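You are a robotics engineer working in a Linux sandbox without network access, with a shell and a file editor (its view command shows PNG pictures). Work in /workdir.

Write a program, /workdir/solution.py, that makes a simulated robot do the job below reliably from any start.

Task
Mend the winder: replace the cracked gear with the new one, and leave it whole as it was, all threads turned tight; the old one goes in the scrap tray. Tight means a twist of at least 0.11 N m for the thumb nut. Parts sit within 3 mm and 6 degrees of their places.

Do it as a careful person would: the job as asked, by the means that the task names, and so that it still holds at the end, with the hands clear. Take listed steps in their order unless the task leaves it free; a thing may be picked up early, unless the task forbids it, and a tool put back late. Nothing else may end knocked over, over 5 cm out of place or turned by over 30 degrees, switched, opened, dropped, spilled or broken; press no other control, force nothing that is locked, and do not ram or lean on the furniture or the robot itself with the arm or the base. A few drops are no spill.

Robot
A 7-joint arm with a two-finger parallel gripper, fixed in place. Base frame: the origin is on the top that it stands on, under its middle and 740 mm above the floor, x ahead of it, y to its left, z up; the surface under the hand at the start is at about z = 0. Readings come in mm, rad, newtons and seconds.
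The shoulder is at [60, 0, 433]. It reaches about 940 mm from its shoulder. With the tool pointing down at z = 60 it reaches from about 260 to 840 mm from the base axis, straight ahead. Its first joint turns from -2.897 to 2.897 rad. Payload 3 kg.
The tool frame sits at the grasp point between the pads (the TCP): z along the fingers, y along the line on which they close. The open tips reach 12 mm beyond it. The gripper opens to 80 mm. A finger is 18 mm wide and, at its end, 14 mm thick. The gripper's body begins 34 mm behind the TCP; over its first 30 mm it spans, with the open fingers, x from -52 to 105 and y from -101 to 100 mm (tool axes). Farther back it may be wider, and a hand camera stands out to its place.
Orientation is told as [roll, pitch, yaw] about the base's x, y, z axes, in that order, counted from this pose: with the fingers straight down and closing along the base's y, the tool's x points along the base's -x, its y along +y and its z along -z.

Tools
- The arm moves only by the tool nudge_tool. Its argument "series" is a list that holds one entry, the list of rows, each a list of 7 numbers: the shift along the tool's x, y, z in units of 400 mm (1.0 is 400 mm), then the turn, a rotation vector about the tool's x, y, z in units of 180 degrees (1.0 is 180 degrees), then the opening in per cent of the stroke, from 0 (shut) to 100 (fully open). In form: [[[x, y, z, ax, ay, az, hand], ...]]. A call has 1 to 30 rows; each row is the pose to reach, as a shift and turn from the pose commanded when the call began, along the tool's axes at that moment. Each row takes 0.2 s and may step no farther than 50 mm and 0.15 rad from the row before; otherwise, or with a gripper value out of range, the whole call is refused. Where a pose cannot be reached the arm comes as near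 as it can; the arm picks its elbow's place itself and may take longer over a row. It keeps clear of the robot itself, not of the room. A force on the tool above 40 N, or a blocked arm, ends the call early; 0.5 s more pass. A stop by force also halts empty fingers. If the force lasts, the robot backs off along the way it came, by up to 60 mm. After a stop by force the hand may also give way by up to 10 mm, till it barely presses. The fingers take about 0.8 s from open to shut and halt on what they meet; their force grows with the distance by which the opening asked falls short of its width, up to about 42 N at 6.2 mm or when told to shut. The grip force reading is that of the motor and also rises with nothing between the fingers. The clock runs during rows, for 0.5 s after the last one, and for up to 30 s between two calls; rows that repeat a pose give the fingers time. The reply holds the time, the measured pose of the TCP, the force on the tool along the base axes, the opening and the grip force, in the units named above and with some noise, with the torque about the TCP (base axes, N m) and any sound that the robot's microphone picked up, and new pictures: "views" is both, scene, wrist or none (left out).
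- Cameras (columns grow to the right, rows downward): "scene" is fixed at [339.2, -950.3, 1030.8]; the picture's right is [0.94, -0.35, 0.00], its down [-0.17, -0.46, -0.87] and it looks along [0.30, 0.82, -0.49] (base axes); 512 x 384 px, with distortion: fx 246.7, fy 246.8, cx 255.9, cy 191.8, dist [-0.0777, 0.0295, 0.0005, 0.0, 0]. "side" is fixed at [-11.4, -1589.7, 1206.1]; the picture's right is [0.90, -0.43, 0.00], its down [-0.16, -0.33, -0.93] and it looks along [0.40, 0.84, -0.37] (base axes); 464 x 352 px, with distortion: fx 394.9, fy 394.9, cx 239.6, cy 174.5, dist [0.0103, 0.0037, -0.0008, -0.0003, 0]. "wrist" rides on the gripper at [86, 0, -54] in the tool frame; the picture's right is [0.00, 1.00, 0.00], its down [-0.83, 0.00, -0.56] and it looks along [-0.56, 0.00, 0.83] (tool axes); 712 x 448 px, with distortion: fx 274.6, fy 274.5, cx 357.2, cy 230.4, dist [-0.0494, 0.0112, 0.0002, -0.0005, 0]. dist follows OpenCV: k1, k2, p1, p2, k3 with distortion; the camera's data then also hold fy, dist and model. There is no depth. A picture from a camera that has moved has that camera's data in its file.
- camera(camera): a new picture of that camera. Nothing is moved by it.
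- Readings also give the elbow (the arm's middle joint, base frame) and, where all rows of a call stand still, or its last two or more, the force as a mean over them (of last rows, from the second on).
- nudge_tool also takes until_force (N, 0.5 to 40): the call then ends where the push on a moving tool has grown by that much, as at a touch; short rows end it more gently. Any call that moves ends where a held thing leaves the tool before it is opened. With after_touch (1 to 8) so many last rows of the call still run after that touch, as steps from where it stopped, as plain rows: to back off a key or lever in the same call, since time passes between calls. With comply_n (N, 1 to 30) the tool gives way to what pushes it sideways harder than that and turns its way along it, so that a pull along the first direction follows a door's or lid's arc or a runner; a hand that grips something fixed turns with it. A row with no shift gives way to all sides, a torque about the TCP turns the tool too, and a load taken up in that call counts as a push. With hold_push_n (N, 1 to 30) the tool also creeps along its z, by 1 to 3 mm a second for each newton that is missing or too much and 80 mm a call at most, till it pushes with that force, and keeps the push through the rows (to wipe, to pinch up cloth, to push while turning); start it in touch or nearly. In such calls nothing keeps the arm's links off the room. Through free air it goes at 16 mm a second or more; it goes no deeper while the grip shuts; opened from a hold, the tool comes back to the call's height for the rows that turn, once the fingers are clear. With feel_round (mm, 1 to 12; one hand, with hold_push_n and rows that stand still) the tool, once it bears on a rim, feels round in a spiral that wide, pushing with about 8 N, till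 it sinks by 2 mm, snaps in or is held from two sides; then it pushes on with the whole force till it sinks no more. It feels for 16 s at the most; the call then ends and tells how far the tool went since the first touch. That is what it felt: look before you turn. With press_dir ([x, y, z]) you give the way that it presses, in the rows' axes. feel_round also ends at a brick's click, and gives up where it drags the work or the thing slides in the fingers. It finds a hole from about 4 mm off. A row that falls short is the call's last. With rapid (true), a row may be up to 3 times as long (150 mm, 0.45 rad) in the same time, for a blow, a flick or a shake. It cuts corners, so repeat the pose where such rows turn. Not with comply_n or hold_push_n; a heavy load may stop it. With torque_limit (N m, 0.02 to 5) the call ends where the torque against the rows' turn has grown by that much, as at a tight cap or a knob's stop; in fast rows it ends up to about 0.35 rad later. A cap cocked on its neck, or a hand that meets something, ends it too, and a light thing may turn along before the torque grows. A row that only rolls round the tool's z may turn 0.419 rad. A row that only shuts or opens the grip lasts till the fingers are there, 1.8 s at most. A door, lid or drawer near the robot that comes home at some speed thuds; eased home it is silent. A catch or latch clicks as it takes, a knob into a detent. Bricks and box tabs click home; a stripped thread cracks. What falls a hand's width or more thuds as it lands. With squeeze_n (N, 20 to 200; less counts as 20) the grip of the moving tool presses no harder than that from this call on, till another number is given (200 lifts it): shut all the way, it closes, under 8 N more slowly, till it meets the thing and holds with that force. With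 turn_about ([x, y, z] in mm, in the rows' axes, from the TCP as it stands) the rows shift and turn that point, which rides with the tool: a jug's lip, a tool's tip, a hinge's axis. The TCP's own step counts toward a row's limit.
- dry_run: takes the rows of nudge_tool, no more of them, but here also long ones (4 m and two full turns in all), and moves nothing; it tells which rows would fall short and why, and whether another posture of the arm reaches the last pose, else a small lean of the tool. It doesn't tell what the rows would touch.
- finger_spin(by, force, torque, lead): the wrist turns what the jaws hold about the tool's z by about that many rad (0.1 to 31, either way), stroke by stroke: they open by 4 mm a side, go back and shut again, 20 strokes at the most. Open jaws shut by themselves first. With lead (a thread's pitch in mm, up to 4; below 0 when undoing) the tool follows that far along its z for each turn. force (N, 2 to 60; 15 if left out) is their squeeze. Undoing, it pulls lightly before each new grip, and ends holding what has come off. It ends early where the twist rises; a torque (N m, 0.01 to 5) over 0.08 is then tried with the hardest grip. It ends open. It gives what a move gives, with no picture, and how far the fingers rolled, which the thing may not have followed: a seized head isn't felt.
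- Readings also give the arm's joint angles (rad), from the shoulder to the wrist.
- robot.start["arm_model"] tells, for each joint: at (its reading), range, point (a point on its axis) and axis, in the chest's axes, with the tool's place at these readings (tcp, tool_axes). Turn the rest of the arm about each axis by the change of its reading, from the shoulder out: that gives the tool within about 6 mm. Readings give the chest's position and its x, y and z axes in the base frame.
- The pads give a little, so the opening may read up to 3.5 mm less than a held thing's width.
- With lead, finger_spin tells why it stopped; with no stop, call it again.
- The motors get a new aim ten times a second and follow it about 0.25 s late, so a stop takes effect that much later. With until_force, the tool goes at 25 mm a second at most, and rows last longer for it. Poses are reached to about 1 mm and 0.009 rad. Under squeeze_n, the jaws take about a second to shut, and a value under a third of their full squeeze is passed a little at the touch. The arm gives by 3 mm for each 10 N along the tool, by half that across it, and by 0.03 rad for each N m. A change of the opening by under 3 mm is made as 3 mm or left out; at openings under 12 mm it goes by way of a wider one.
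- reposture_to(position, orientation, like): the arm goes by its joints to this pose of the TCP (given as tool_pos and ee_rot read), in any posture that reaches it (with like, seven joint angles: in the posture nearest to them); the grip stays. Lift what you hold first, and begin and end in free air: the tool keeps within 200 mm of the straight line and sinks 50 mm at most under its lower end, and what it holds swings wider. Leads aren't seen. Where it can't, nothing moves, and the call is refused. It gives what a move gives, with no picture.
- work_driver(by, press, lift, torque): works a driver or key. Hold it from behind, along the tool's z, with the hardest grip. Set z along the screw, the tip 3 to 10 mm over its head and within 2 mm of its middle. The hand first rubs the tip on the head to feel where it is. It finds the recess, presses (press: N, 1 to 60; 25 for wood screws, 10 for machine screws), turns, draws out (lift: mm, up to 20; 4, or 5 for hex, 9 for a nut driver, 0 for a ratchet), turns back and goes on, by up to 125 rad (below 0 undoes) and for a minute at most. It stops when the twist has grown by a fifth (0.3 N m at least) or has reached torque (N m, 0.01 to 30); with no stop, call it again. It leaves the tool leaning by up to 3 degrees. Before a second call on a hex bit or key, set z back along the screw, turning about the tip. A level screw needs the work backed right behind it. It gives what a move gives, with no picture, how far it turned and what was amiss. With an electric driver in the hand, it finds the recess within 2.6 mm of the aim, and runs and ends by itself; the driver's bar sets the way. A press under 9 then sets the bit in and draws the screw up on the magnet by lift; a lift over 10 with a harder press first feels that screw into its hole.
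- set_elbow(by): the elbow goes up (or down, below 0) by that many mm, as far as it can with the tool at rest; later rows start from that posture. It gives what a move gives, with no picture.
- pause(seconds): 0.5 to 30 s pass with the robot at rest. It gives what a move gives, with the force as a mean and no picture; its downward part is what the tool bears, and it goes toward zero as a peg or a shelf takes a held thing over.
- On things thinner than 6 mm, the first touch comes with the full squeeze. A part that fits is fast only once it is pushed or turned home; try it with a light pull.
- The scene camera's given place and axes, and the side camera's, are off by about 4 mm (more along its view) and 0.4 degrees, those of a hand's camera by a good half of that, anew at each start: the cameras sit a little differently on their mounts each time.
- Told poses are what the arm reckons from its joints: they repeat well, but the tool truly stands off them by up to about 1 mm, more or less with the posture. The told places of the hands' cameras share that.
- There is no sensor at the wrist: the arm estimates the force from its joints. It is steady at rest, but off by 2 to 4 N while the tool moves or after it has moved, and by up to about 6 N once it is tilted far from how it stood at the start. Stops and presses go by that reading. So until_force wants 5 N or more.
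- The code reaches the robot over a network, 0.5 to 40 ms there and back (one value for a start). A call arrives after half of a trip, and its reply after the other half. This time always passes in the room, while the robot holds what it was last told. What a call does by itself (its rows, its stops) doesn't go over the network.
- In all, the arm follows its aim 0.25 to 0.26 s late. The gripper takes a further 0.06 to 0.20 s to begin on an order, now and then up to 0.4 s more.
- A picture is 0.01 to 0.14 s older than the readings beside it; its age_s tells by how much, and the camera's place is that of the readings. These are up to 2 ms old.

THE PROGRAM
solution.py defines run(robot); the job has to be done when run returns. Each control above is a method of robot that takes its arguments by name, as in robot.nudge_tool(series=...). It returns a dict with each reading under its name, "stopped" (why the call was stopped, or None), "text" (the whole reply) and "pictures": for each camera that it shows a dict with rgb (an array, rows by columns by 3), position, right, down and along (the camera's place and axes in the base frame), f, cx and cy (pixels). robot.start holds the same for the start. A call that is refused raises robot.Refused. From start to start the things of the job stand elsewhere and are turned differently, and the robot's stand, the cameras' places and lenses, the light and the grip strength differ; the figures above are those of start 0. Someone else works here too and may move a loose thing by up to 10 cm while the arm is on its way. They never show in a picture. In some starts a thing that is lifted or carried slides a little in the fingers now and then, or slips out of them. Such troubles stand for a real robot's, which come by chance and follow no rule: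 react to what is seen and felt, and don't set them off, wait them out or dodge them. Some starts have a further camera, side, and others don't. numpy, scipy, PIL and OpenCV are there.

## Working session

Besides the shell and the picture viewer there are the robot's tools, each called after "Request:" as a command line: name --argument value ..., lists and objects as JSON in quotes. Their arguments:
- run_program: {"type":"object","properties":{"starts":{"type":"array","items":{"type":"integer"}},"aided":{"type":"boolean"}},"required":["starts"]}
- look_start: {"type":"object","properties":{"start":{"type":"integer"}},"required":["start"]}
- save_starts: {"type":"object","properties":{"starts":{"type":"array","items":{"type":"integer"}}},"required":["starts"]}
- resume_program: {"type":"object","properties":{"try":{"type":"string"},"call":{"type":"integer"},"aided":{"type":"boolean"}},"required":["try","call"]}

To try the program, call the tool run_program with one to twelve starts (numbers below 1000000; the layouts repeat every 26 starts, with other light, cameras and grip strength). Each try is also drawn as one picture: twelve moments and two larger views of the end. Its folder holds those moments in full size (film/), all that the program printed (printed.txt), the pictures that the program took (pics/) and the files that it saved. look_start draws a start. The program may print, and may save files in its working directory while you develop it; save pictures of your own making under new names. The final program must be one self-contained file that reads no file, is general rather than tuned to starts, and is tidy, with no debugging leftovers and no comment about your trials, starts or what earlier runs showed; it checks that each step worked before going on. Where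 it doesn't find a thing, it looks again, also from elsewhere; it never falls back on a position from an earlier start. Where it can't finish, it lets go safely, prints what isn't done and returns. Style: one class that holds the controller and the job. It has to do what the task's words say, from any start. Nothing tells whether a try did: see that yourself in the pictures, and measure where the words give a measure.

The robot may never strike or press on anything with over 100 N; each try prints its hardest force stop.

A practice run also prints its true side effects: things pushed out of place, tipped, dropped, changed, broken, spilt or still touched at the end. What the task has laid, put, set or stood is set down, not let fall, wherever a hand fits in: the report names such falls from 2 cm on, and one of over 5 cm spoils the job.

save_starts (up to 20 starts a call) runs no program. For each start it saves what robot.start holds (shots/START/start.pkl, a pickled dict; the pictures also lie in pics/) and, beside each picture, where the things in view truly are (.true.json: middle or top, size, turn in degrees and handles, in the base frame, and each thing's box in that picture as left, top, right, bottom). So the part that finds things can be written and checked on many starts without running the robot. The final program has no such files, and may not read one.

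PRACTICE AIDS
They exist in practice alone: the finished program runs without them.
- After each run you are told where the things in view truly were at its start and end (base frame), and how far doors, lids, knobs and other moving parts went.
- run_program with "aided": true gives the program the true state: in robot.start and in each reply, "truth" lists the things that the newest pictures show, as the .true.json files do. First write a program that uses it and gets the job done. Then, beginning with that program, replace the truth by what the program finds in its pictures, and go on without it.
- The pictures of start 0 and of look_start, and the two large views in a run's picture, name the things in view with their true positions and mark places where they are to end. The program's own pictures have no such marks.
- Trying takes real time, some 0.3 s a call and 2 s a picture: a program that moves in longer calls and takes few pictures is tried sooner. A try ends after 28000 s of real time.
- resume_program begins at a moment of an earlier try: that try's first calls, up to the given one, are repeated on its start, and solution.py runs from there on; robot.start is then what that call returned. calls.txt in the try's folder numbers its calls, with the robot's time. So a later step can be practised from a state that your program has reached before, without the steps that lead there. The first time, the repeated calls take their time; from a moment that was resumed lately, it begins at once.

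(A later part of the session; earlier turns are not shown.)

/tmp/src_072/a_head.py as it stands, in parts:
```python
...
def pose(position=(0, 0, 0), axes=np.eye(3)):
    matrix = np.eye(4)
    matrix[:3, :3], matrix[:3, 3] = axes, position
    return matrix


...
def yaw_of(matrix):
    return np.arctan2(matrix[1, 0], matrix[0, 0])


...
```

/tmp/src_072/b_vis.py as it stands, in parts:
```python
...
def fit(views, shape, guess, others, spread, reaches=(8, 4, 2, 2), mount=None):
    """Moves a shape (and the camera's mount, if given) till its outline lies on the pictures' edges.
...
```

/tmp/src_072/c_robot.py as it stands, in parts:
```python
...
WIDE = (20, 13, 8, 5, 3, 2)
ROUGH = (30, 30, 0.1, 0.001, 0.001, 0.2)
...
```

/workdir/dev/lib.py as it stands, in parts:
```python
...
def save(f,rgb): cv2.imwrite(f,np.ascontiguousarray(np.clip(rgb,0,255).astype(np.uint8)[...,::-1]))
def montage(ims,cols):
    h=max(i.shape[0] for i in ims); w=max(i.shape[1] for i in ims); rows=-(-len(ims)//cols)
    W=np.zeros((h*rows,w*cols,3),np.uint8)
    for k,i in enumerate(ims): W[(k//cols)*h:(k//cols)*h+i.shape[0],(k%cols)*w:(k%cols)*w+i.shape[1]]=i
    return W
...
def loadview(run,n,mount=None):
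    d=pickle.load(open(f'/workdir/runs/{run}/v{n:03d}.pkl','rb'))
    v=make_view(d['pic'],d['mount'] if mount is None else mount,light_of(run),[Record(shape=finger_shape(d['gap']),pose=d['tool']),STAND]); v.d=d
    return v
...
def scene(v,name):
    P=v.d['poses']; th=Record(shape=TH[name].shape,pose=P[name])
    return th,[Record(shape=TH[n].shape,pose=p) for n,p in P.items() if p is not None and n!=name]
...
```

```bash
cd /workdir; for s in 528 554 580 632 658 557 583 635 661; do echo == $s; grep -B3 -A2 "TROUBLE the arm" runs/078_start$s/log.txt | grep -v "measure\|cpu\|^   <" | sed 's/out of reach, approached as far as the arm can//' | cut -c1-230; done; grep -n "STOP" runs/078_start635/log.txt | grep -v "until_force\|torque_limit" | cut -c1-330
```

```text
== 528
   [140] nudge_tool {}  tool_pos: [268.4, 71.1, 114.9] | force: [-2.5, 1.9, -2.6] | : row 1 (row 1: the arm would meet the robot's body; short by 15.0 mm and 0.017 rad)
[140 t218]   travel [516.31   0.73  64.3   -0.1    0.53   0.19] q [-1.22  0.55  0.85  3.03 -0.38  0.17  1.07]
[140 t218] TROUBLE the arm did not get through
[145 t227]   travel [450.     0.33 150.    -0.     0.     0.  ] q [ 0.36  0.33 -0.03  2.54  0.04  0.27 -0.03]
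== 554
   [145] nudge_tool {}  tool_pos: [269.2, 71.5, 120.2] | force: [-0.2, 1.8, -2.4] | : row 1 (row 1: the arm would meet the robot's body; short by 9.0 mm and 0.017 rad)
[145 t236]   travel [516.6    0.74  63.51  -0.1    0.55   0.19] q [-1.28  0.54  0.91  3.03 -0.38  0.23  1.07]
[145 t236] TROUBLE the arm did not get through
   [147] nudge_tool {'until_force': 15}  tool_pos: [269.1, 71.6, 121.2] | force: [-0.1, 1.6, -2.0] | : row 2 (row 2: the arm would meet the robot's body; short by 5.0 mm and 0.0 rad)
--
   [406] nudge_tool {}  tool_pos: [307.3, 107.6, 152.5] | force: [0.8, -0.3, 0.9] | : row 1 (row 1: the arm would meet the robot's body; short by 20.0 mm and 0.035 rad)
[406 t685]   travel [680.     0.76 260.    -0.     0.15   0.  ] q [-0.29  0.1   0.43  3.02 -0.92  0.05 -0.5 ]
[406 t685] TROUBLE the arm did not get through
[409 t689]   travel [450.     0.41 203.97  -0.     0.     0.  ] q [-0.27  0.21  0.63  2.56 -0.29  0.42  0.21]
[412 t694]   travel [680.     0.76 260.    -0.     0.15   0.  ] q [ 0.65  0.68  0.14  1.51 -0.1   1.11  0.06]
== 580
   [153] nudge_tool {}  tool_pos: [268.1, 70.6, 117.7] | force: [0.0, -0.6, 0.8] | : row 1 (row 1: the arm would meet the robot's body; short by 14.0 mm and 0.0 rad)
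[153 t242]   travel [544.12   0.58  64.13  -0.18   0.52   0.34] q [-1.26  0.54  0.89  3.03 -0.34  0.2   1.04]
[153 t242] TROUBLE the arm did not get through
[158 t250]   travel [450.     0.33 150.    -0.     0.     0.  ] q [ 0.19  0.34  0.11  2.54 -0.13  0.28  0.09]
== 632
   [391] nudge_tool {}  tool_pos: [307.0, 106.4, 151.7] | force: [-0.1, -1.3, -0.2] | : row 1 (row 1: the arm would meet the robot's body; short by 21.0 mm and 0.035 rad)
[391 t672]   travel [680.     0.76 260.    -0.     0.15   0.  ] q [-0.28  0.11  0.4   3.01 -0.99  0.05 -0.45]
[391 t672] TROUBLE the arm did not get through
[395 t677]   travel [450.     0.41 150.    -0.     0.     0.  ] q [ 0.3   0.33  0.08  2.54 -0.1   0.27  0.08]
[397 t680]   travel [680.     0.76 260.    -0.     0.15   0.  ] q [ 0.58  0.69  0.23  1.5  -0.16  1.12  0.09]
== 658
   [396] nudge_tool {}  tool_pos: [306.9, 107.9, 152.6] | force: [0.3, -0.7, 0.4] | : row 1 (row 1: the arm would meet the robot's body; short by 21.0 mm and 0.035 rad)
[396 t663]   travel [680.     0.76 260.    -0.     0.15   0.  ] q [-0.16  0.09  0.31  3.03 -0.83  0.03 -0.57]
[396 t663] TROUBLE the arm did not get through
[399 t667]   travel [450.     0.41 150.    -0.     0.     0.  ] q [ 0.03  0.35  0.31  2.53 -0.4   0.3   0.29]
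[402 t671]   travel [680.     0.76 260.    -0.     0.15   0.  ] q [ 0.48  0.7   0.35  1.51 -0.25  1.13  0.14]
== 557
   [413] nudge_tool {}  tool_pos: [305.2, 106.1, 150.3] | force: [-2.0, 0.0, -1.1] | : row 1 (row 1: the arm would meet the robot's body; short by 25.0 mm and 0.035 rad)
[413 t705]   travel [680.     0.76 260.     0.     0.15   0.  ] q [-0.14  0.1   0.29  3.03 -0.84  0.03 -0.57]
[413 t705] TROUBLE the arm did not get through
[416 t709]   travel [450.     0.41 150.    -0.     0.     0.  ] q [ 0.02  0.35  0.32  2.53 -0.39  0.29  0.28]
[419 t713]   travel [680.     0.76 260.     0.     0.15   0.  ] q [ 0.5   0.7   0.34  1.5  -0.23  1.13  0.13]
== 583
   [508] nudge_tool {}  tool_pos: [303.8, 105.1, 149.8] | force: [-0.9, -1.1, -0.7] | : row 1 (row 1: the arm would meet the robot's body; short by 25.0 mm and 0.035 rad)
[508 t852]   travel [680.     0.76 260.    -0.     0.15   0.  ] q [-0.38  0.13  0.47  3.   -1.11  0.07 -0.37]
[508 t852] TROUBLE the arm did not get through
[512 t857]   travel [450.     0.41 150.    -0.     0.     0.  ] q [ 0.06  0.35  0.29  2.53 -0.33  0.3   0.24]
[514 t860]   travel [680.     0.76 260.    -0.     0.15   0.  ] q [ 0.42  0.72  0.43  1.5  -0.31  1.14  0.17]
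== 635
   [366] nudge_tool {}  tool_pos: [304.9, 105.5, 150.1] | force: [-1.7, 0.1, 1.2] | : row 1 (row 1: the arm would meet the robot's body; short by 25.0 mm and 0.035 rad)
[366 t626]   travel [680.     0.76 260.    -0.     0.15   0.  ] q [-0.32  0.12  0.43  3.   -1.04  0.06 -0.41]
[366 t626] TROUBLE the arm did not get through
[370 t632]   travel [450.     0.41 150.    -0.     0.     0.  ] q [ 0.24  0.34  0.14  2.54 -0.17  0.28  0.13]
[372 t635]   travel [680.     0.76 260.    -0.     0.15   0.  ] q [ 0.53  0.69  0.29  1.51 -0.2   1.12  0.11]
== 661
   [444] nudge_tool {}  tool_pos: [306.3, 107.7, 151.8] | force: [0.5, 0.1, 1.4] | : row 1 (row 1: the arm would meet the robot's body; short by 21.0 mm and 0.035 rad)
[444 t728]   travel [680.     0.76 260.     0.     0.15   0.  ] q [-0.23  0.1   0.37  3.02 -0.89  0.04 -0.53]
[444 t728] TROUBLE the arm did not get through
[447 t732]   travel [450.     0.41 150.    -0.     0.     0.  ] q [-0.03  0.36  0.36  2.52 -0.41  0.3   0.3 ]
[450 t736]   travel [680.     0.76 260.     0.     0.15   0.  ] q [ 0.43  0.72  0.43  1.5  -0.3   1.14  0.17]
85:   [212] nudge_tool {'views': 'wrist'} STOP tool_pos: [300.9, 102.4, 49.2] | force: [-1.4, 0.6, 0.4] | mean force: [-0.4, 0.3, 0.67] | stopped in row 1: the force on the tool passed its limit at 40 N (the readings are from after the stop); the commanded pose is now the measured one
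```

```bash
cd /workdir; grep -v "measure\|cpu\|^   <\|until_force': [67]\|torque_limit" runs/078_start583/log.txt | cut -c1-210 | sed -n 12,125p
```

```text
[14 t19]   travel [483.71  -1.28 380.     0.     0.36   0.  ] q [-0.52  0.11 -0.78  2.06  0.07  1.36 -0.06]
[15 t20]   seek tray v15 0.20 (71.3,-444.0,-0.0 y-44.9 t0.0) 
[18 t24]   travel [350.    -1.35 380.    -0.     0.5    0.  ] q [-0.78 -0.26 -0.55  2.41 -0.1   1.45  0.1 ]
[19 t25]   seek tray v19 0.35 (575.7,-26.6,0.1 y147.6 t0.1) 
[22 t32]   travel [536.39  -0.05 380.    -0.     0.3    0.  ] q [-0.1   0.19  0.05  1.91 -0.01  1.34  0.01]
[23 t33]   seek tray v23 0.26 (642.9,67.5,-0.1 y57.5 t0.1) 
[25 t35]   travel [660.     0.   380.    -0.     0.17   0.  ] q [-0.05  0.49  0.07  1.48 -0.03  1.34  0.02]
[26 t36]   seek tray v26 0.35 (578.3,495.3,-0.0 y-134.8 t0.0) 
[28 t41]   travel [680.     0.76 380.    -0.     0.15   0.  ] q [ 0.5   0.58  0.36  1.39 -0.19  1.36  0.1 ]
[29 t42]   seek tray v29 0.92 (581.5,494.6,-0.7 y-135.0 t0.1) 
[31 t47]   travel [572.06  -0.01 380.     0.     0.26   0.  ] q [-0.04  0.28  0.03  1.8  -0.01  1.33  0.01]
[32 t47] === step 0 done
[34 t56]   travel [294.33   0.44 180.    -0.15   0.42   0.35] q [ 0.21  0.07  0.27  2.76 -0.21  0.77 -0.11]
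[37 t60]   travel [305.52   0.44 180.    -0.     0.    -0.45] q [ 0.22 -0.04  0.25  3.    0.07  0.17  0.4 ]
[40 t63]   travel [326.4    0.44 180.     0.03  -0.09   0.35] q [ 0.27  0.02  0.28  2.98  0.46  0.05 -0.7 ]
[43 t67]   travel [305.52   0.44 180.    -0.     0.     1.15] q [ 0.24 -0.04  0.22  3.    0.04  0.17 -1.18]
[44 t68] === step 1 done
[47 t74]   travel [261.37   0.4  115.    -0.     0.    -0.39] q [ 0.57  0.29 -0.28  3.04 -0.41 -0.2   0.7 ]
[131 t219]   travel [530.31   0.62  49.63   0.01  -0.01   0.97] q [ 0.33  0.76  0.21  2.15 -0.56  0.26 -0.57]
[134 t223]   let go nut (492.0,307.5,0.9 y-67.6 t0.2) [-0.4, -0.2, -1.2] [-0.03, 0.05, -0.14] [0.361, 0.848, 0.173, 2.101, -0.569, 0.218, -0.545]
[137 t227] === step 2 done
[140 t227]   grasp crank [218.14   0.32  87.27   0.3    0.08  -1.09] hold (45.3,-0.0,33.2 y90.0 t17.2)
[143 t234]   travel [222.87   0.24 139.89   0.29   0.1   -1.02] q [ 0.09  0.07  0.21  3.03  1.13  0.31 -0.05]
[155 t255]   travel [557.56   0.73  65.31  -0.02   0.33   0.05] q [ 0.66  0.82  0.07  1.83 -0.1   0.83  0.01]
[158 t260]   let go crank (445.9,402.4,1.4 y-44.8 t0.2) [-1.0, 0.5, -0.4] [0.02, -0.26, 0.14] [0.661, 0.901, 0.07, 1.78, -0.103, 0.801, 0.017]
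[161 t263] === step 3 done
[162 t263]   grasp bobbin [337.71   0.49 116.    -0.     0.     0.3 ] hold (0.0,0.0,95.0 y-180.0 t0.0)
[165 t268]   travel [337.71   0.49 178.    -0.     0.     0.3 ] q [ 0.39  0.04  0.1   2.91 -0.02  0.19 -0.28]
[175 t286]   travel [552.56   0.46 127.49  -0.01  -0.     0.32] q [ 0.42  0.56  0.04  2.17 -0.07  0.41 -0.27]
[178 t291]   let go bobbin (555.7,243.9,-0.1 y-135.0 t0.3) [-0.7, -0.3, -1.0] [-0.01, -0.06, -0.08] [0.421, 0.641, 0.031, 2.15, -0.08, 0.353, -0.26]
[181 t295] === step 4 done
[182 t295]   grasp cracked gear [261.37   0.4   47.    -0.     0.     0.13] hold (0.0,-0.0,26.0 y165.0 t0.0)
[185 t300]   travel [261.37   0.4  110.05  -0.     0.     0.13] q [ 0.24  0.32  0.28  3.03  0.44 -0.2  -0.45]
[196 t321]   travel [718.42   0.76  61.07  -0.    -0.     0.15] q [ 0.9   1.1  -0.18  1.34  0.26  0.72 -0.29]
[200 t327]   let go cracked gear (581.0,495.3,4.7 y-112.7 t0.1) [-0.2, -0.4, -1.7] [-0.07, -0.19, 0.12] [0.897, 1.18, -0.175, 1.281, 0.253, 0.7, -0.272]
[203 t331] === step 5 done
[204 t331]   grasp new gear [221.31  -0.65  28.38  -0.11   0.28   0.37] hold (0.0,0.0,27.8 y-15.0 t17.2)
[209 t341]   travel [238.82  -0.62  88.61  -0.1    0.28   0.34] q [-0.09  0.38 -0.3   2.92  0.47  0.18 -0.57]
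[219 t357]   travel [261.05   0.4  110.24   0.14   0.26  -0.51] q [0.44 0.25 0.   2.89 0.54 0.3  0.01]
[223 t362]   travel [260.88   0.4  122.83  -0.25   0.17   0.98] q [ 0.73  0.2  -0.34  2.93 -0.78  0.25 -0.22]
[228 t373]   let go new gear (301.2,102.0,21.6 y136.1 t0.1) [-1.1, 0.2, -2.5] [-0.13, -0.24, 0.24] [0.822, 0.522, -0.408, 2.808, -0.855, 0.051, -0.075]
[231 t377] === step 6 done
[232 t377]   grasp bobbin [552.43   0.46  95.03  -0.    -0.     0.33] hold (0.0,0.0,95.0 y-180.0 t0.0)
[235 t382]   travel [552.39   0.46 157.04  -0.    -0.     0.33] q [ 0.44  0.49  0.02  2.2  -0.02  0.44 -0.32]
[245 t396]   travel [337.51   0.49 172.97  -0.01   0.     0.29] q [ 0.48  0.06  0.01  2.91 -0.05  0.18 -0.26]
[250 t408]   let go bobbin (358.0,159.0,21.2 y-134.7 t0.7) [-0.4, -0.5, -0.4] [-0.09, -0.13, -0.03] [0.508, 0.302, -0.03, 2.854, -0.084, -0.014, -0.225]
[253 t412] === step 7 done
[254 t412]   grasp crank [558.76   0.72  32.6    0.1    0.54  -0.2 ] hold (45.3,-0.0,31.7 y75.0 t31.5)
[257 t416]   travel [586.91   0.72  79.22   0.1    0.54  -0.19] q [0.64 0.98 0.07 1.47 0.03 1.24 0.13]
[265 t426]   travel [221.27   0.32 113.88   0.54   0.12  -1.35] q [0.68 0.7  0.08 2.08 0.14 0.84 0.24]
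[265 t426] TROUBLE the crank slipped out of the fingers
[269 t432]   travel [450.     0.82 151.69  -0.     0.     0.  ] q [ 0.72  0.33  0.08  2.54 -0.07  0.28  0.05]
[272 t435]   travel [504.32   0.7  224.     0.     0.33   0.  ] q [ 0.65  0.36  0.05  2.12 -0.03  1.    0.02]
[275 t439]   travel [504.32   1.12 316.29   0.     0.33   0.  ] q [ 0.85  0.21  0.27  2.07 -0.05  1.21  0.04]
[278 t442]   travel [493.88   0.91 278.83  -0.     0.35   0.  ] q [ 0.74  0.24  0.17  2.13 -0.05  1.12  0.04]
[280 t442]   grasp crank [497.94   0.78  31.7    0.27   0.48  -0.51] hold (45.3,0.0,31.7 y75.0 t31.5)
[283 t456]   travel [523.03   0.76  78.33   0.26   0.49  -0.49] q [0.65 0.8  0.04 1.83 0.21 1.03 0.26]
[291 t468]   travel [221.04   0.32 113.67   0.55   0.11  -1.35] q [0.55 0.21 0.14 2.76 0.62 0.62 0.25]
[291 t468] TROUBLE the crank slipped out of the fingers
[296 t476]   travel [450.     0.81 151.69  -0.     0.     0.  ] q [ 0.75  0.32  0.05  2.55 -0.05  0.27  0.03]
[299 t479]   travel [361.02   0.61 224.    -0.     0.49   0.  ] q [ 0.62  0.11 -0.01  2.51 -0.    1.02  0.  ]
[302 t483]   travel [361.02   1.21 316.81  -0.     0.49   0.  ] q [ 0.9  -0.1   0.3   2.46  0.03  1.27 -0.03]
[305 t486]   travel [346.03   0.91 284.69  -0.     0.5    0.  ] q [ 0.74 -0.07  0.17  2.52  0.01  1.19 -0.01]
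[320 t486]   grasp crank [344.99   1.09  31.74  -0.04  -0.05  -0.18] hold (-1.7,11.9,4.7 y-171.9 t90.0)
[323 t509]   travel [341.7    1.1  104.    -0.04  -0.05  -0.19] q [ 1.17  0.4  -0.26  2.75 -1.01 -0.08  1.04]
[336 t533]   travel [361.26  -0.44  63.21   0.02  -0.1    0.19] q [-0.4   0.58 -0.11  2.74 -0.29 -0.3   0.04]
[339 t538]   let go crank (385.9,-161.6,19.1 y164.9 t91.8) [-2.2, 0.6, -0.6] [-0.06, -0.35, 0.03] [-0.405, 0.703, -0.108, 2.677, -0.279, -0.34, 0.038]
[344 t545]   travel [397.09  -0.73 224.     0.     0.45   0.  ] q [-1.1   0.18  0.37  2.41 -0.08  1.01  0.06]
[347 t549]   travel [397.09  -0.19 224.     0.     0.45   0.  ] q [-0.78  0.2   0.58  2.42 -0.13  1.01  0.1 ]
[350 t552]   travel [383.59  -0.46 224.     0.     0.46   0.  ] q [-0.97  0.17  0.51  2.45 -0.09  1.01  0.08]
[352 t552]   grasp crank [314.83  -0.39  18.91  -0.25   0.04  -1.43] hold (43.0,8.5,28.9 y105.0 t77.3)
[356 t564]   travel [318.1   -0.34  88.4   -0.25   0.05  -1.49] q [ 0.31  0.47 -0.55  2.81 -0.45  0.    2.08]
[367 t580]   travel [340.11  -0.5   64.88  -0.38   1.02   0.37] q [-0.24  0.84 -0.14  2.03 -0.12  1.35 -0.16]
[371 t589]   let go crank (374.3,-121.6,7.6 y-111.8 t15.4) [-1.7, 0.0, -0.2] [0.25, 0.17, -0.14] [-0.241, 0.925, -0.129, 1.976, -0.11, 1.318, -0.161]
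[376 t596]   travel [371.31  -0.66 224.    -0.     0.47   0.  ] q [-0.35  0.13 -0.31  2.48  0.04  1.02 -0.04]
[379 t600]   travel [371.31  -0.08 224.     0.     0.47   0.  ] q [-0.06  0.12 -0.03  2.48  0.01  1.01 -0.01]
[382 t603]   travel [356.78  -0.37 224.     0.     0.49   0.  ] q [-0.2   0.11 -0.17  2.51  0.02  1.02 -0.02]
[384 t603]   grasp crank [334.79  -0.51  31.7    0.12   0.54  -0.23] hold (45.3,0.0,31.7 y75.0 t31.5)
[387 t614]   travel [362.69  -0.53  78.33   0.12   0.54  -0.21] q [-0.35  0.56 -0.18  2.38  0.3   0.77 -0.06]
[397 t628]   travel [220.67   0.32 113.62   0.54   0.11  -1.35] q [-0.26  0.25  0.4   2.93  1.15  0.46  0.02]
[401 t634]   let go crank (300.7,101.7,56.7 y-133.2 t0.2) [-1.2, 1.2, 0.4] [0.17, 0.23, 0.12] [-0.265, 0.393, 0.394, 2.871, 1.178, 0.382, -0.077]
[404 t638] === step 8 done
[405 t638]   grasp nut [530.88   0.62  18.07  -0.     0.     0.94] hold (0.0,0.0,18.0 y157.5 t0.0)
[409 t645]   travel [530.89   0.62  63.12  -0.     0.     0.94] q [ 0.49  0.7   0.09  2.18 -0.25  0.26 -0.76]
[420 t661]   travel [260.72   0.4  100.71   0.    -0.01   1.18] q [ 0.65  0.4  -0.4   3.   -0.6  -0.29 -0.72]
[429 t676]   travel [260.08   0.4  121.57  -0.     0.     1.17] q [ 0.51  0.33 -0.42  2.83 -1.69 -0.13  0.23]
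[507 t851] === step 9 done
   [508] nudge_tool {}  tool_pos: [303.8, 105.1, 149.8] | force: [-0.9, -1.1, -0.7] | out of reach, approached as far as the arm can: row 1 (row 1: the arm would meet the robot's body; short by 25.0 mm and 0.03
[508 t852]   travel [680.     0.76 260.    -0.     0.15   0.  ] q [-0.38  0.13  0.47  3.   -1.11  0.07 -0.37]
[508 t852] TROUBLE the arm did not get through
[512 t857]   travel [450.     0.41 150.    -0.     0.     0.  ] q [ 0.06  0.35  0.29  2.53 -0.33  0.3   0.24]
[514 t860]   travel [680.     0.76 260.    -0.     0.15   0.  ] q [ 0.42  0.72  0.43  1.5  -0.31  1.14  0.17]
[516 t862] === step 10 done
[518 t866]   travel [306.01   0.43 170.    -0.     0.    -0.44] q [ 0.09  0.02  0.33  2.99 -0.02  0.14  0.45]
[521 t870]   travel [306.01   0.43 170.    -0.     0.     1.16] q [ 0.01  0.02  0.4   3.   -0.04  0.13 -1.13]
[522 t871] === step 11 done
[524 t874] LEFT []
```

```bash
cd /workdir; grep -h "leaflet" runs/078_start{583,557,609,635,661}/log.txt | cut -c1-200; cat dev/lib.py; cat dev/hem.py; ls runs/078_start583/film; sed -n 78,88p runs/078_start635/log.txt | cut -c1-260
```

```text
[32 t47]   leaflet (659.8,74.0,0.6 y-122.4 t0.5)  cpu 5.0
[34 t51]   leaflet (657.9,72.3,0.4 y-122.9 t0.3)  cpu 5.3
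[27 t36]   leaflet (658.2,73.1,-0.0 y-122.8 t0.5)  cpu 5.5
[25 t38]   leaflet (660.2,69.4,0.1 y-123.1 t0.3)  cpu 3.6
[43 t56]   leaflet (657.2,73.5,0.5 y-122.6 t0.5)  cpu 7.9
import os,sys,pickle,time,json
src=''.join(open('/workdir/src/'+f).read() for f in sorted(os.listdir('/workdir/src')) if f.endswith('.py') and f[0] in 'abcd')
exec(compile(src,'solution','exec'))
np.set_printoptions(precision=2,suppress=True,linewidth=170)
def draw(view,things,idx=None,sc=2,box=None):
    im=cv2.resize(np.clip(view.rgb,0,255).astype(np.uint8),None,fx=sc,fy=sc,interpolation=cv2.INTER_CUBIC)
    for i in (range(len(things)) if idx is None else idx):
        b=outline(view,things,i)
        if not len(b.points): continue
        px=project(view,apply(things[i].pose,b.points)); off,pl=find_edges(view,px,b,2)
        for q,o,w in zip(px,off,pl):
            col=(0,255,0) if (abs(o)<0.6 and w>.5) else (0,255,255) if (abs(o)<1.2 and w>.5) else (255,0,255)
            cv2.circle(im,tuple(np.round(((q+.5)*sc-.5)*16).astype(int)),12,col,-1,cv2.LINE_AA,4)
    if box: im=im[int(box[1]*sc):int(box[3]*sc),int(box[0]*sc):int(box[2]*sc)]
    return im
def save(f,rgb): cv2.imwrite(f,np.ascontiguousarray(np.clip(rgb,0,255).astype(np.uint8)[...,::-1]))
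def montage(ims,cols):
    h=max(i.shape[0] for i in ims); w=max(i.shape[1] for i in ims); rows=-(-len(ims)//cols)
    W=np.zeros((h*rows,w*cols,3),np.uint8)
    for k,i in enumerate(ims): W[(k//cols)*h:(k//cols)*h+i.shape[0],(k%cols)*w:(k%cols)*w+i.shape[1]]=i
    return W
def light_of(run):
    import glob
    f=sorted(glob.glob('/workdir/runs/*_'+run.split('_')[1]+'/pics/000_wrist.png'))[0]
    return table_colour(np.ascontiguousarray(cv2.imread(f)[...,::-1]))
def loadview(run,n,mount=None):
    d=pickle.load(open(f'/workdir/runs/{run}/v{n:03d}.pkl','rb'))
    v=make_view(d['pic'],d['mount'] if mount is None else mount,light_of(run),[Record(shape=finger_shape(d['gap']),pose=d['tool']),STAND]); v.d=d
    return v
TH=known_things()
def scene(v,name):
    P=v.d['poses']; th=Record(shape=TH[name].shape,pose=P[name])
    return th,[Record(shape=TH[n].shape,pose=p) for n,p in P.items() if p is not None and n!=name]
def zoom(v,th,others,size=440):
    px=project(v,corners_of(th)); lo,hi=px.min(0),px.max(0); c=(lo+hi)/2; h=max((hi-lo).max()/2+10,25); sc=size/(2*h)
    c=np.clip(c,h,np.maximum(np.array([712,448])-h,h))
    return draw(v,[th]+others,[0],sc=sc,box=(c[0]-h,c[1]-h,c[0]+h,c[1]+h))
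def overlay(run,n,name,spread=RESTING,size=440,guess=None):
    v=loadview(run,n); th,o=scene(v,name)
    if guess is not None: th.pose=guess
    r=fit([v],th.shape,th.pose,o,spread); th.pose=r.pose
    im=zoom(v,th,o,size).copy(); cv2.putText(im,f'{n} {r.match:.2f}',(5,20),0,.7,(255,255,255),2)
    return im
import sys; sys.path.insert(0,'/workdir/dev')
from lib import *
class M(WinderMender):
    def __init__(s,f):
        d=pickle.load(open('/workdir/runs/'+f,'rb')); s.__dict__.update(d['state']); s.things=known_things(); s.reply=dict(finger_gap=50)
        for n,p in d['poses'].items(): s.things[n].pose=p
def dense(gap):
    P=[]
    for side in (-1,1):
        for z in np.arange(12,-35,-4):
            out=np.interp(-z,(-12,13,45),(14,18,33)); half=np.interp(-z,(-12,13,45),(9,10,13))
            P+=[(x,side*(gap/2+y),z) for x in np.linspace(-half,half,5) for y in np.linspace(0,out,5)]
    P+=[(x,y,-34) for x in np.linspace(-24,24,9) for y in np.linspace(-100,100,35)]
    P+=[(x,y,-51) for x in np.linspace(-52,104,27) for y in np.linspace(-45,45,15)]
    return np.array(P)
def depth(things,pts):
    worst=0
    for t in things:
        loc=apply(np.linalg.inv(t.pose),pts)
        for b in t.shape:
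            q=loc[np.linalg.norm(loc-b.middle,axis=1)<b.radius]
            if len(q): worst=max(worst,(-(q@b.planes[:,:3].T+b.planes[:,3]).max(1)).max())
    return worst
def hit(m,name,g,gap):
    D=dense(gap); pts=np.concatenate([apply(backed(g,d),D) for d in np.arange(0,50,5)])
    return depth([t for n,t in m.things.items() if t.pose is not None and n not in (name,'leaflet','tray')],pts)
def spots():
    for r in (29,40,52):
        for a in np.arange(0,181,30):
            p=r*np.array([np.cos(np.radians(a)),-np.sin(np.radians(a))])
            if np.linalg.norm(p-[-81,0])>58 and not (abs(p[1])<20 and p[0]>0): yield 'gear',(*p,32.9)
    for a in (0,45,90,135,180): yield 'flange',(-81+35*np.cos(np.radians(a)),-35*np.sin(np.radians(a)),41.7)
    for p in ((78,0),(65,-40),(-45,-62),(0,-72),(-135,-35)): yield 'low',(*p,18.5 if abs(p[1])<50 else 0)
00_0s.png
01_36s.png
02_73s.png
03_98s.png
04_144s.png
05_205s.png
06_285s.png
07_395s.png
08_552s.png
09_649s.png
10_761s.png
11_874s.png
[197 t319]   travel [236.49  -0.63  88.83  -0.1    0.28   0.33] q [-0.42  0.35 -0.18  2.94 -0.19  0.16 -0.11]
[198 t320]   measure new gear v198 0.93 (236.0,-133.2,0.3 y-1.7 t0.0) moved [ 2.39  0.25 -0.48] 
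[200 t325]   measure new gear v200 0.89 (235.8,-133.1,0.7 y-1.7 t0.1) moved [-0.17  0.12  0.43] 
[202 t327]   measure new gear v202 0.89 (235.8,-133.0,0.9 y-1.6 t0.1) moved [-0.03  0.1   0.1 ] 
[207 t335]   travel [261.71   0.4  110.65   0.15   0.27  -0.5 ] q [-0.08  0.27  0.38  2.91  0.07  0.26  0.33]
[208 t336]   measure new gear v208 0.92 (302.3,101.8,83.2 y44.9 t0.2) moved [ 0.47  0.12 -0.05] 
   [211] nudge_tool {'until_force': 7} STOP tool_pos: [300.9, 102.5, 49.4] | force: [-1.2, 0.1, 1.6] | stopped in row 19: the force on the tool passed its limit at 40 N (the readings are from after the stop); the commanded pose is now the measured one
   [212] nudge_tool {'views': 'wrist'} STOP tool_pos: [300.9, 102.4, 49.2] | force: [-1.4, 0.6, 0.4] | mean force: [-0.4, 0.3, 0.67] | stopped in row 1: the force on the tool passed its limit at 40 N (the readings are from after the stop); the commanded pose i
[212 t346]   measure new gear v212 0.93 (300.9,102.2,21.9 y45.3 t0.3) moved [-0.53 -0.38  0.37] 
[212 t346]   let go new gear (300.9,102.2,21.9 y45.3 t0.3) [-1.4, 0.6, 0.4] [-0.25, -0.11, -0.13] [0.07, 0.543, 0.204, 2.82, 0.0, 0.072, 0.367]
[215 t350]   measure new gear v215 0.97 (300.7,102.2,21.7 y45.3 t0.2) moved [-0.21 -0.07 -0.18] 
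```

View /workdir/runs/078_start583/film.png

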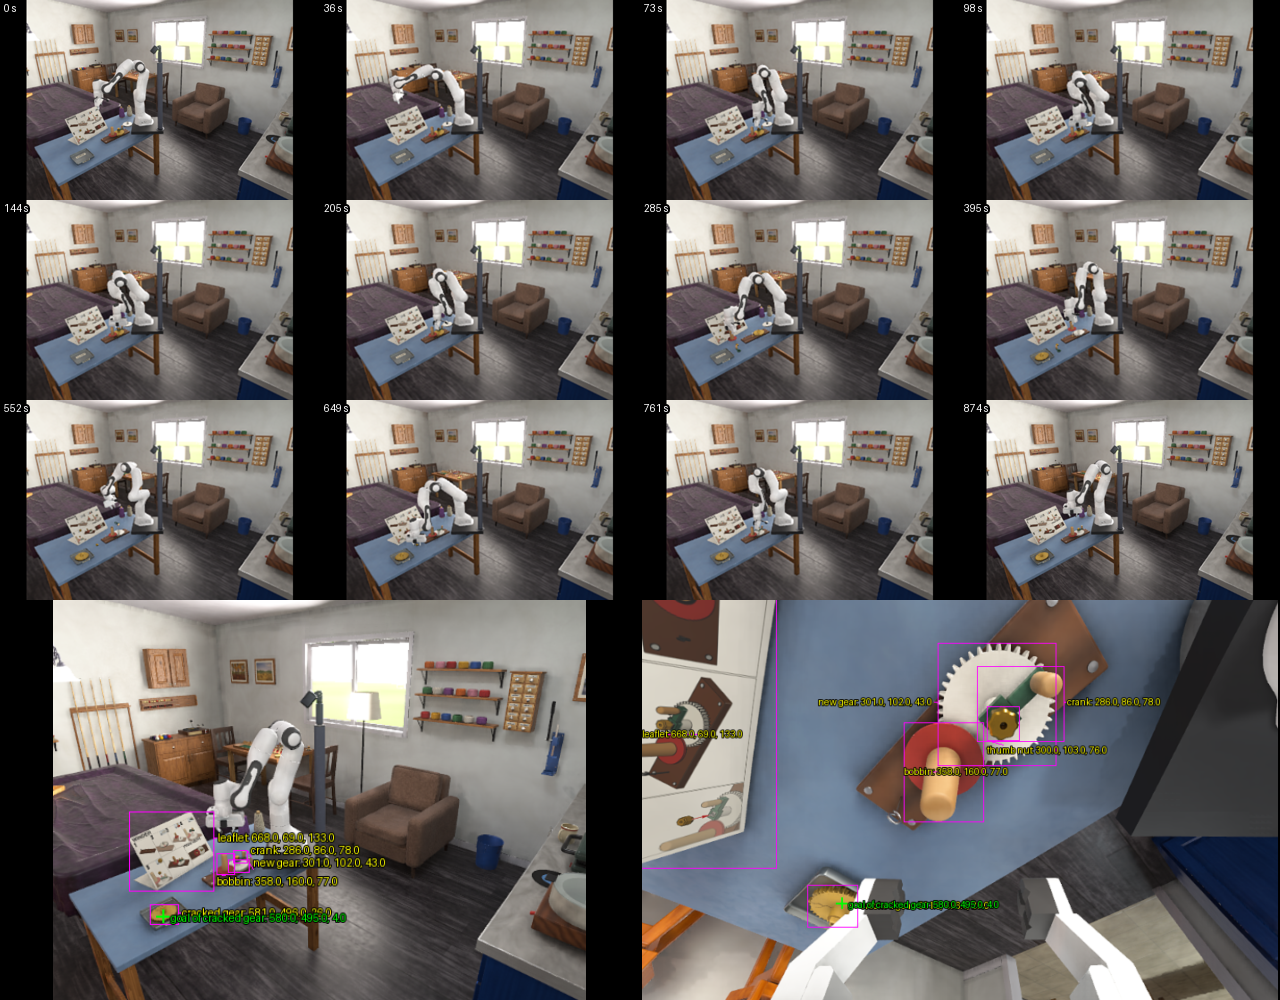

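```bash
cd /workdir; python - <<'E'
import sys, glob; sys.path.insert(0, 'dev')
from lib import *
run = '078_start583'
for f in sorted(glob.glob(f'runs/{run}/v*.pkl')):
    n = int(f[-7:-4])
    if n < 33: continue
    v = loadview(run, n); th, o = scene(v, 'leaflet')
    r = fit([v], th.shape, th.pose, o, ROUGH, WIDE)
    if r.found > 120: print(n, round(r.match, 2), round(r.found), r.pose[:2, 3], round(np.degrees(yaw_of(r.pose)), 1), end=' | ')
E
```

```text
38 0.93 132 [664.3   69.61] -122.3 | 273 0.94 132 [663.05  73.47] -122.7 | 348 0.68 124 [659.46  73.05] -122.6 | 
```

```bash
cd /workdir; python - <<'E'
import sys, glob; sys.path.insert(0, 'dev')
from lib import *
run = '078_start583'
fs = sorted(glob.glob(f'runs/{run}/film/*.png')); ims = [cv2.imread(f)[..., ::-1] for f in fs]; print(ims[0].shape)
h, w = ims[0].shape[:2]
save('/tmp/l.png', montage([cv2.resize(i[int(.42*h):int(.8*h), int(.1*w):int(.5*w)], None, fx=2.0*512/w, fy=2.0*512/w, interpolation=cv2.INTER_CUBIC) for i in ims], 4))
for f in sorted(glob.glob(f'runs/{run}/v*.pkl')):
    n = int(f[-7:-4])
    if n < 33: continue
    v = loadview(run, n); th, o = scene(v, 'leaflet')
    r = fit([v], th.shape, th.pose, o, (10, 10, .01, 1e-4, 1e-4, .06), WIDE)
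    if r.found > 40 and r.match > .5: print(n, round(r.match, 2), round(r.found), r.pose[:2, 3], round(np.degrees(yaw_of(r.pose)), 1), end=' | ')
E
```

```text
(400, 640, 3)
35 0.88 58 [662.81  72.58] -122.1 | 38 0.93 132 [664.29  69.65] -122.2 | 41 0.76 94 [664.16  71.09] -122.2 | 44 0.9 90 [668.26  80.1 ] -122.5 | 48 0.77 62 [666.01  68.85] -122.3 | 50 0.83 60 [668.1   65.18] -123.0 | 144 0.89 63 [664.35  70.82] -122.3 | 161 0.85 56 [661.65  73.19] -122.8 | 166 0.91 79 [661.85  71.61] -122.4 | 168 0.81 61 [662.04  72.22] -123.0 | 170 0.86 75 [661.94  72.17] -122.9 | 171 0.88 76 [661.88  72.23] -122.9 | 176 0.92 89 [662.53  72.34] -122.6 | 181 0.92 93 [663.97  75.12] -122.6 | 186 0.57 48 [659.96  65.85] -123.4 | 224 0.9 100 [660.63  71.33] -122.7 | 231 0.87 98 [660.57  71.08] -122.7 | 236 0.92 99 [663.64  75.25] -122.6 | 238 0.91 95 [665.13  76.  ] -122.7 | 241 0.92 88 [662.88  73.23] -122.6 | 246 0.92 91 [661.99  71.33] -122.4 | 250 0.85 74 [662.35  72.13] -122.9 | 253 0.91 85 [661.89  71.49] -122.4 | 273 0.94 132 [663.05  73.47] -122.7 | 276 0.88 61 [662.35  73.18] -122.7 | 279 0.93 102 [663.16  73.09] -122.7 | 300 0.91 90 [660.91  70.55] -122.7 | 303 0.82 77 [661.03  71.39] -122.6 | 306 0.86 93 [661.09  71.2 ] -122.7 | 348 0.68 124 [659.46  73.05] -122.6 | 351 0.61 88 [659.97  74.6 ] -122.7 | 377 0.5 62 [669.54  71.18] -120.4 | 380 0.9 90 [668.53  67.32] -120.3 | 383 0.9 74 [668.5   68.59] -120.3 | 515 0.9 76 [670.76  68.  ] -120.4 | 516 0.9 76 [670.72  67.99] -120.4 | 519 0.92 96 [671.28  66.07] -120.1 | 522 0.89 87 [672.84  73.43] -120.2 | 
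```

View /tmp/l.png

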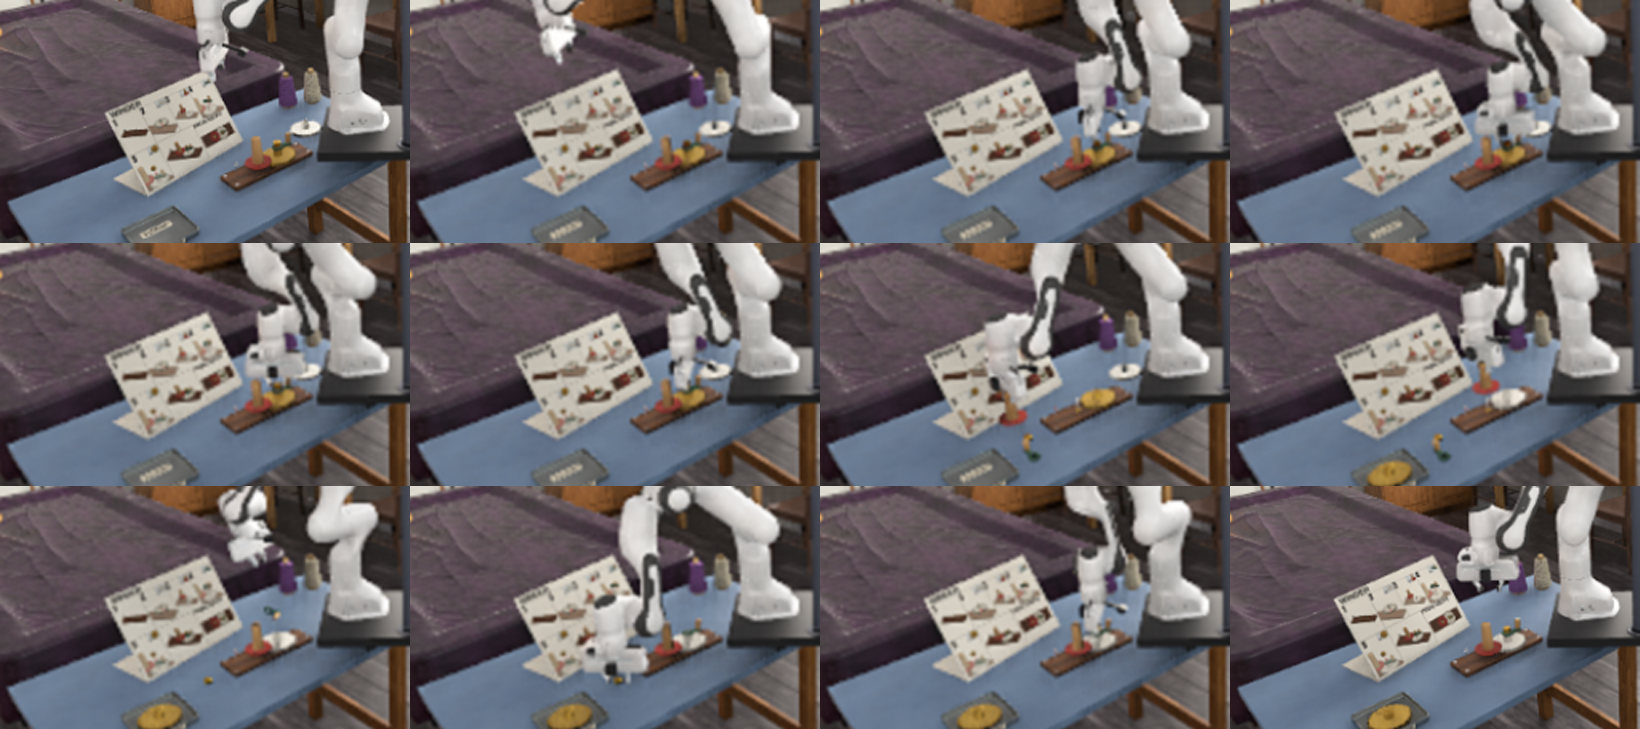

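```bash
cd /workdir; grep -n "" runs/078_start554/log.txt | sed -n '/grasp crank/,/step 3 done/p' | sed 's/out of reach, approached as far as the arm can//' | cut -c1-230 | head -32;  grep -n "" runs/078_start528/log.txt | sed -n '/step 2 done/,/step 3 done/p' | cut -c1-200 | head -12; grep -h -A1 "grasp crank" runs/078_start{606,632,658,557,609,635,661}/log.txt | grep -A1 "grasp crank \[2[12]" | cut -c1-150
```

```text
39:[132 t218]   grasp crank [218.28   0.32  85.77   0.57   0.05  -1.35] hold (45.3,-0.0,31.7 y75.0 t31.5)
40:[136 t224]   travel [223.13   0.18 132.21   0.56   0.13  -1.22] q [-1.52  0.52  1.04  3.03 -0.28  0.3   0.88]
41:[137 t224]   measure crank v137 0.86 (300.5,102.2,56.5 y-135.1 t4.2) moved [-0.42  0.44 -0.81] 
42:[139 t229]   measure crank v139 0.92 (300.3,101.8,57.3 y-135.5 t3.9) moved [-0.24 -0.38  0.79] 
43:[141 t231]   measure crank v141 0.92 (300.2,101.6,57.1 y-135.6 t4.2) moved [-0.11 -0.21 -0.25] 
44:   [145] nudge_tool {}  tool_pos: [269.2, 71.5, 120.2] | force: [-0.2, 1.8, -2.4] | : row 1 (row 1: the arm would meet the robot's body; short by 9.0 mm and 0.017 rad)
45:[145 t236]   travel [516.6    0.74  63.51  -0.1    0.55   0.19] q [-1.28  0.54  0.91  3.03 -0.38  0.23  1.07]
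46:[145 t236] TROUBLE the arm did not get through
47:[146 t237]   measure crank v146 0.92 (300.7,103.6,74.2 y-133.0 t1.0) moved [ -0.01   0.25 -14.44] 
48:   [147] nudge_tool {'until_force': 15}  tool_pos: [269.1, 71.6, 121.2] | force: [-0.1, 1.6, -2.0] | : row 2 (row 2: the arm would meet the robot's body; short by 5.0 mm and 0.0 rad)
49:[151 t246]   travel [450.     0.33 268.    -0.     0.     0.  ] q [-0.53 -0.01  0.86  2.56  0.    0.58 -0.01]
50:[155 t257]   travel [514.71   0.74  78.66  -0.09   0.53   0.15] q [ 0.43  0.84  0.34  1.82 -0.38  1.1   0.13]
51:[156 t258]   measure crank v156 0.90 (403.3,363.5,29.7 y-22.8 t2.8) moved [ 2.02 -0.2  -2.19] 
52:   [158] nudge_tool {'until_force': 6} STOP tool_pos: [442.4, 346.3, 49.3] | force: [1.9, -0.7, -0.2] | stopped in row 8: the force on the tool changed by as much as was asked; the commanded pose now lies on the row's line, as 
53:[158 t262]   let go crank (401.8,363.8,2.0 y-22.3 t0.2) [1.9, -0.7, -0.2] [-0.18, 0.42, -0.29] [0.447, 0.935, 0.33, 1.735, -0.38, 1.131, 0.101]
54:[161 t265]   measure crank v161 0.70 (401.4,364.5,-0.2 y-22.2 t0.1) moved [-0.09  0.82 -0.2 ] 
55:[161 t265] === step 3 done
109:[252 t414]   grasp crank [517.28   0.74  31.55  -0.1    0.54   0.18] hold (45.3,0.0,31.7 y75.0 t31.5)
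110:[255 t418]   travel [545.38   0.75  78.21  -0.1    0.54   0.17] q [ 0.57  0.89  0.23  1.67 -0.28  1.17  0.03]
111:[256 t418]   measure crank v256 0.77 (401.5,363.8,0.8 y-22.0 t0.3) moved [ 0.06 -0.7   1.02] 
112:[258 t422]   measure crank v258 0.77 (401.5,363.7,1.1 y-22.3 t0.5) moved [ 0.   -0.1   0.26] 
113:[261 t425]   measure crank v261 0.74 (402.8,363.7,1.0 y-23.1 t0.6) moved [ 1.32  0.04 -0.05] 
114:[266 t434]   travel [220.89   0.32 114.58   0.54   0.11  -1.35] q [-0.13  0.24  0.28  2.93  1.19  0.48 -0.01]
115:[267 t435]   measure crank v267 0.89 (301.1,101.3,82.8 y-135.1 t0.3) moved [ 1.   -0.69  0.56] 
116:[267 t435]   measure new gear v267 0.96 (300.9,101.8,21.8 y43.9 t0.1) moved [-0.02  0.44 -0.17] 
117:[270 t440]   measure crank v270 0.82 (301.2,101.7,56.3 y-136.2 t0.4) moved [ 0.11 -0.   -0.28] 
118:[270 t440]   let go crank (301.2,101.7,56.3 y-136.2 t0.4) [0.0, 0.3, -1.2] [0.26, 0.14, 0.03] [-0.138, 0.379, 0.293, 2.868, 1.29, 0.429, -0.117]
119:[273 t444]   measure crank v273 0.84 (302.2,101.1,58.4 y-136.7 t12.2) moved [ 0.96 -0.63  2.14] 
120:[273 t444] === step 8 done
121:   cpu 0.9 mount [-3.15  1.37  4.89]
122:[274 t444]   grasp nut [387.    -0.37  17.82  -0.    -0.     0.38] hold (0.0,0.0,18.0 y157.5 t0.0)
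123:[277 t453]   travel [386.99  -0.37  62.87  -0.    -0.     0.38] q [-0.36  0.56  0.01  2.63  0.12 -0.05 -0.47]
34:[122 t200] === step 2 done
35:   cpu 1.0 mount [-1.28  1.2   3.32]
36:[126 t200]   grasp crank [218.53   0.32  85.77   0.57   0.05  -1.35] hold (45.3,-0.0,31.7 y75.0 t31.5)
37:[130 t205]   travel [223.37   0.19 132.21   0.56   0.13  -1.22] q [-1.54  0.53  1.04  3.03 -0.33  0.32  0.91]
38:[131 t206]   measure crank v131 0.85 (300.7,103.3,56.7 y-134.9 t4.1) moved [-0.19  0.74 -0.6 ] 
39:[133 t210]   measure crank v133 0.93 (300.3,103.1,56.9 y-135.1 t3.8) moved [-0.36 -0.18  0.19] 
40:[136 t213]   measure crank v136 0.94 (300.3,102.9,57.0 y-135.6 t3.7) moved [ 0.03 -0.21  0.02] 
41:   [140] nudge_tool {}  tool_pos: [268.4, 71.1, 114.9] | force: [-2.5, 1.9, -2.6] | out of reach, approached as far as the arm can: row 1 (row 1: the arm would meet the robot's body; short by 15.0 
42:[140 t218]   travel [516.31   0.73  64.3   -0.1    0.53   0.19] q [-1.22  0.55  0.85  3.03 -0.38  0.17  1.07]
43:[140 t218] TROUBLE the arm did not get through
44:[141 t219]   measure crank v141 0.95 (301.5,102.7,82.8 y-135.5 t0.5) moved [ 0.11  0.08 -0.03] 
45:[145 t227]   travel [450.     0.33 150.    -0.     0.     0.  ] q [ 0.36  0.33 -0.03  2.54  0.04  0.27 -0.03]
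[134 t211]   grasp crank [217.74   0.32  87.27   0.3    0.07  -1.1 ] hold (45.3,0.0,33.2 y90.0 t17.2)
[137 t216]   travel [222.29   0.25 139.89   0.29   0.09  -1.03] q [ 0.14  0.07  0.17  3.03  1.16  0.32 -0.07]
--
[143 t222]   grasp crank [219.94   0.32  79.71   0.22   0.44   2.84] hold (45.3,-0.0,31.7 y-45.0 t31.5)
[147 t232]   travel [243.56   0.27 128.61   0.2    0.45   2.89] q [-0.1   0.2   0.27  2.86  0.19  0.56 -3.16]
--
[130 t206]   grasp crank [218.27   0.32  87.27   0.3    0.07   2.05] hold (45.3,-0.0,33.2 y-90.0 t17.2)
[133 t215]   travel [222.88   0.25 139.89   0.29   0.1    2.12] q [ 0.24  0.07  0.08  3.03  1.19  0.32 -3.24]
--
[144 t224]   grasp crank [218.67   0.33  85.77   0.52   0.18  -1.1 ] hold (45.3,0.0,31.7 y90.0 t31.5)
[148 t230]   travel [229.9    0.21 132.73   0.5    0.24  -0.98] q [-0.92  0.24  0.87  2.95  0.54  0.47  0.2 ]
--
[140 t231]   grasp crank [218.22   0.32  87.27   0.3    0.07  -1.1 ] hold (45.3,-0.0,33.2 y90.0 t17.2)
[143 t238]   travel [222.83   0.25 139.89   0.29   0.1   -1.02] q [ 0.    0.07  0.32  3.03  1.17  0.3  -0.07]
--
[131 t212]   grasp crank [217.6    0.32  87.27   0.3    0.07  -1.1 ] hold (45.3,0.0,33.2 y90.0 t17.2)
[134 t220]   travel [222.2    0.25 139.89   0.29   0.1   -1.02] q [ 0.    0.06  0.31  3.03  1.14  0.3  -0.05]
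--
[130 t211]   grasp crank [218.45   0.32  87.27   0.3    0.07  -1.1 ] hold (45.3,0.0,33.2 y90.0 t17.2)
[133 t218]   travel [223.06   0.25 139.89   0.29   0.1   -1.02] q [-0.13  0.07  0.44  3.03  1.13  0.29 -0.04]
--
[145 t227]   grasp crank [217.92   0.32  87.27   0.3    0.07  -1.1 ] hold (45.3,-0.0,33.2 y90.0 t17.2)
[148 t232]   travel [222.52   0.25 139.89   0.29   0.1   -1.02] q [ 0.67  0.07 -0.34  3.02  1.21  0.35 -0.09]
```

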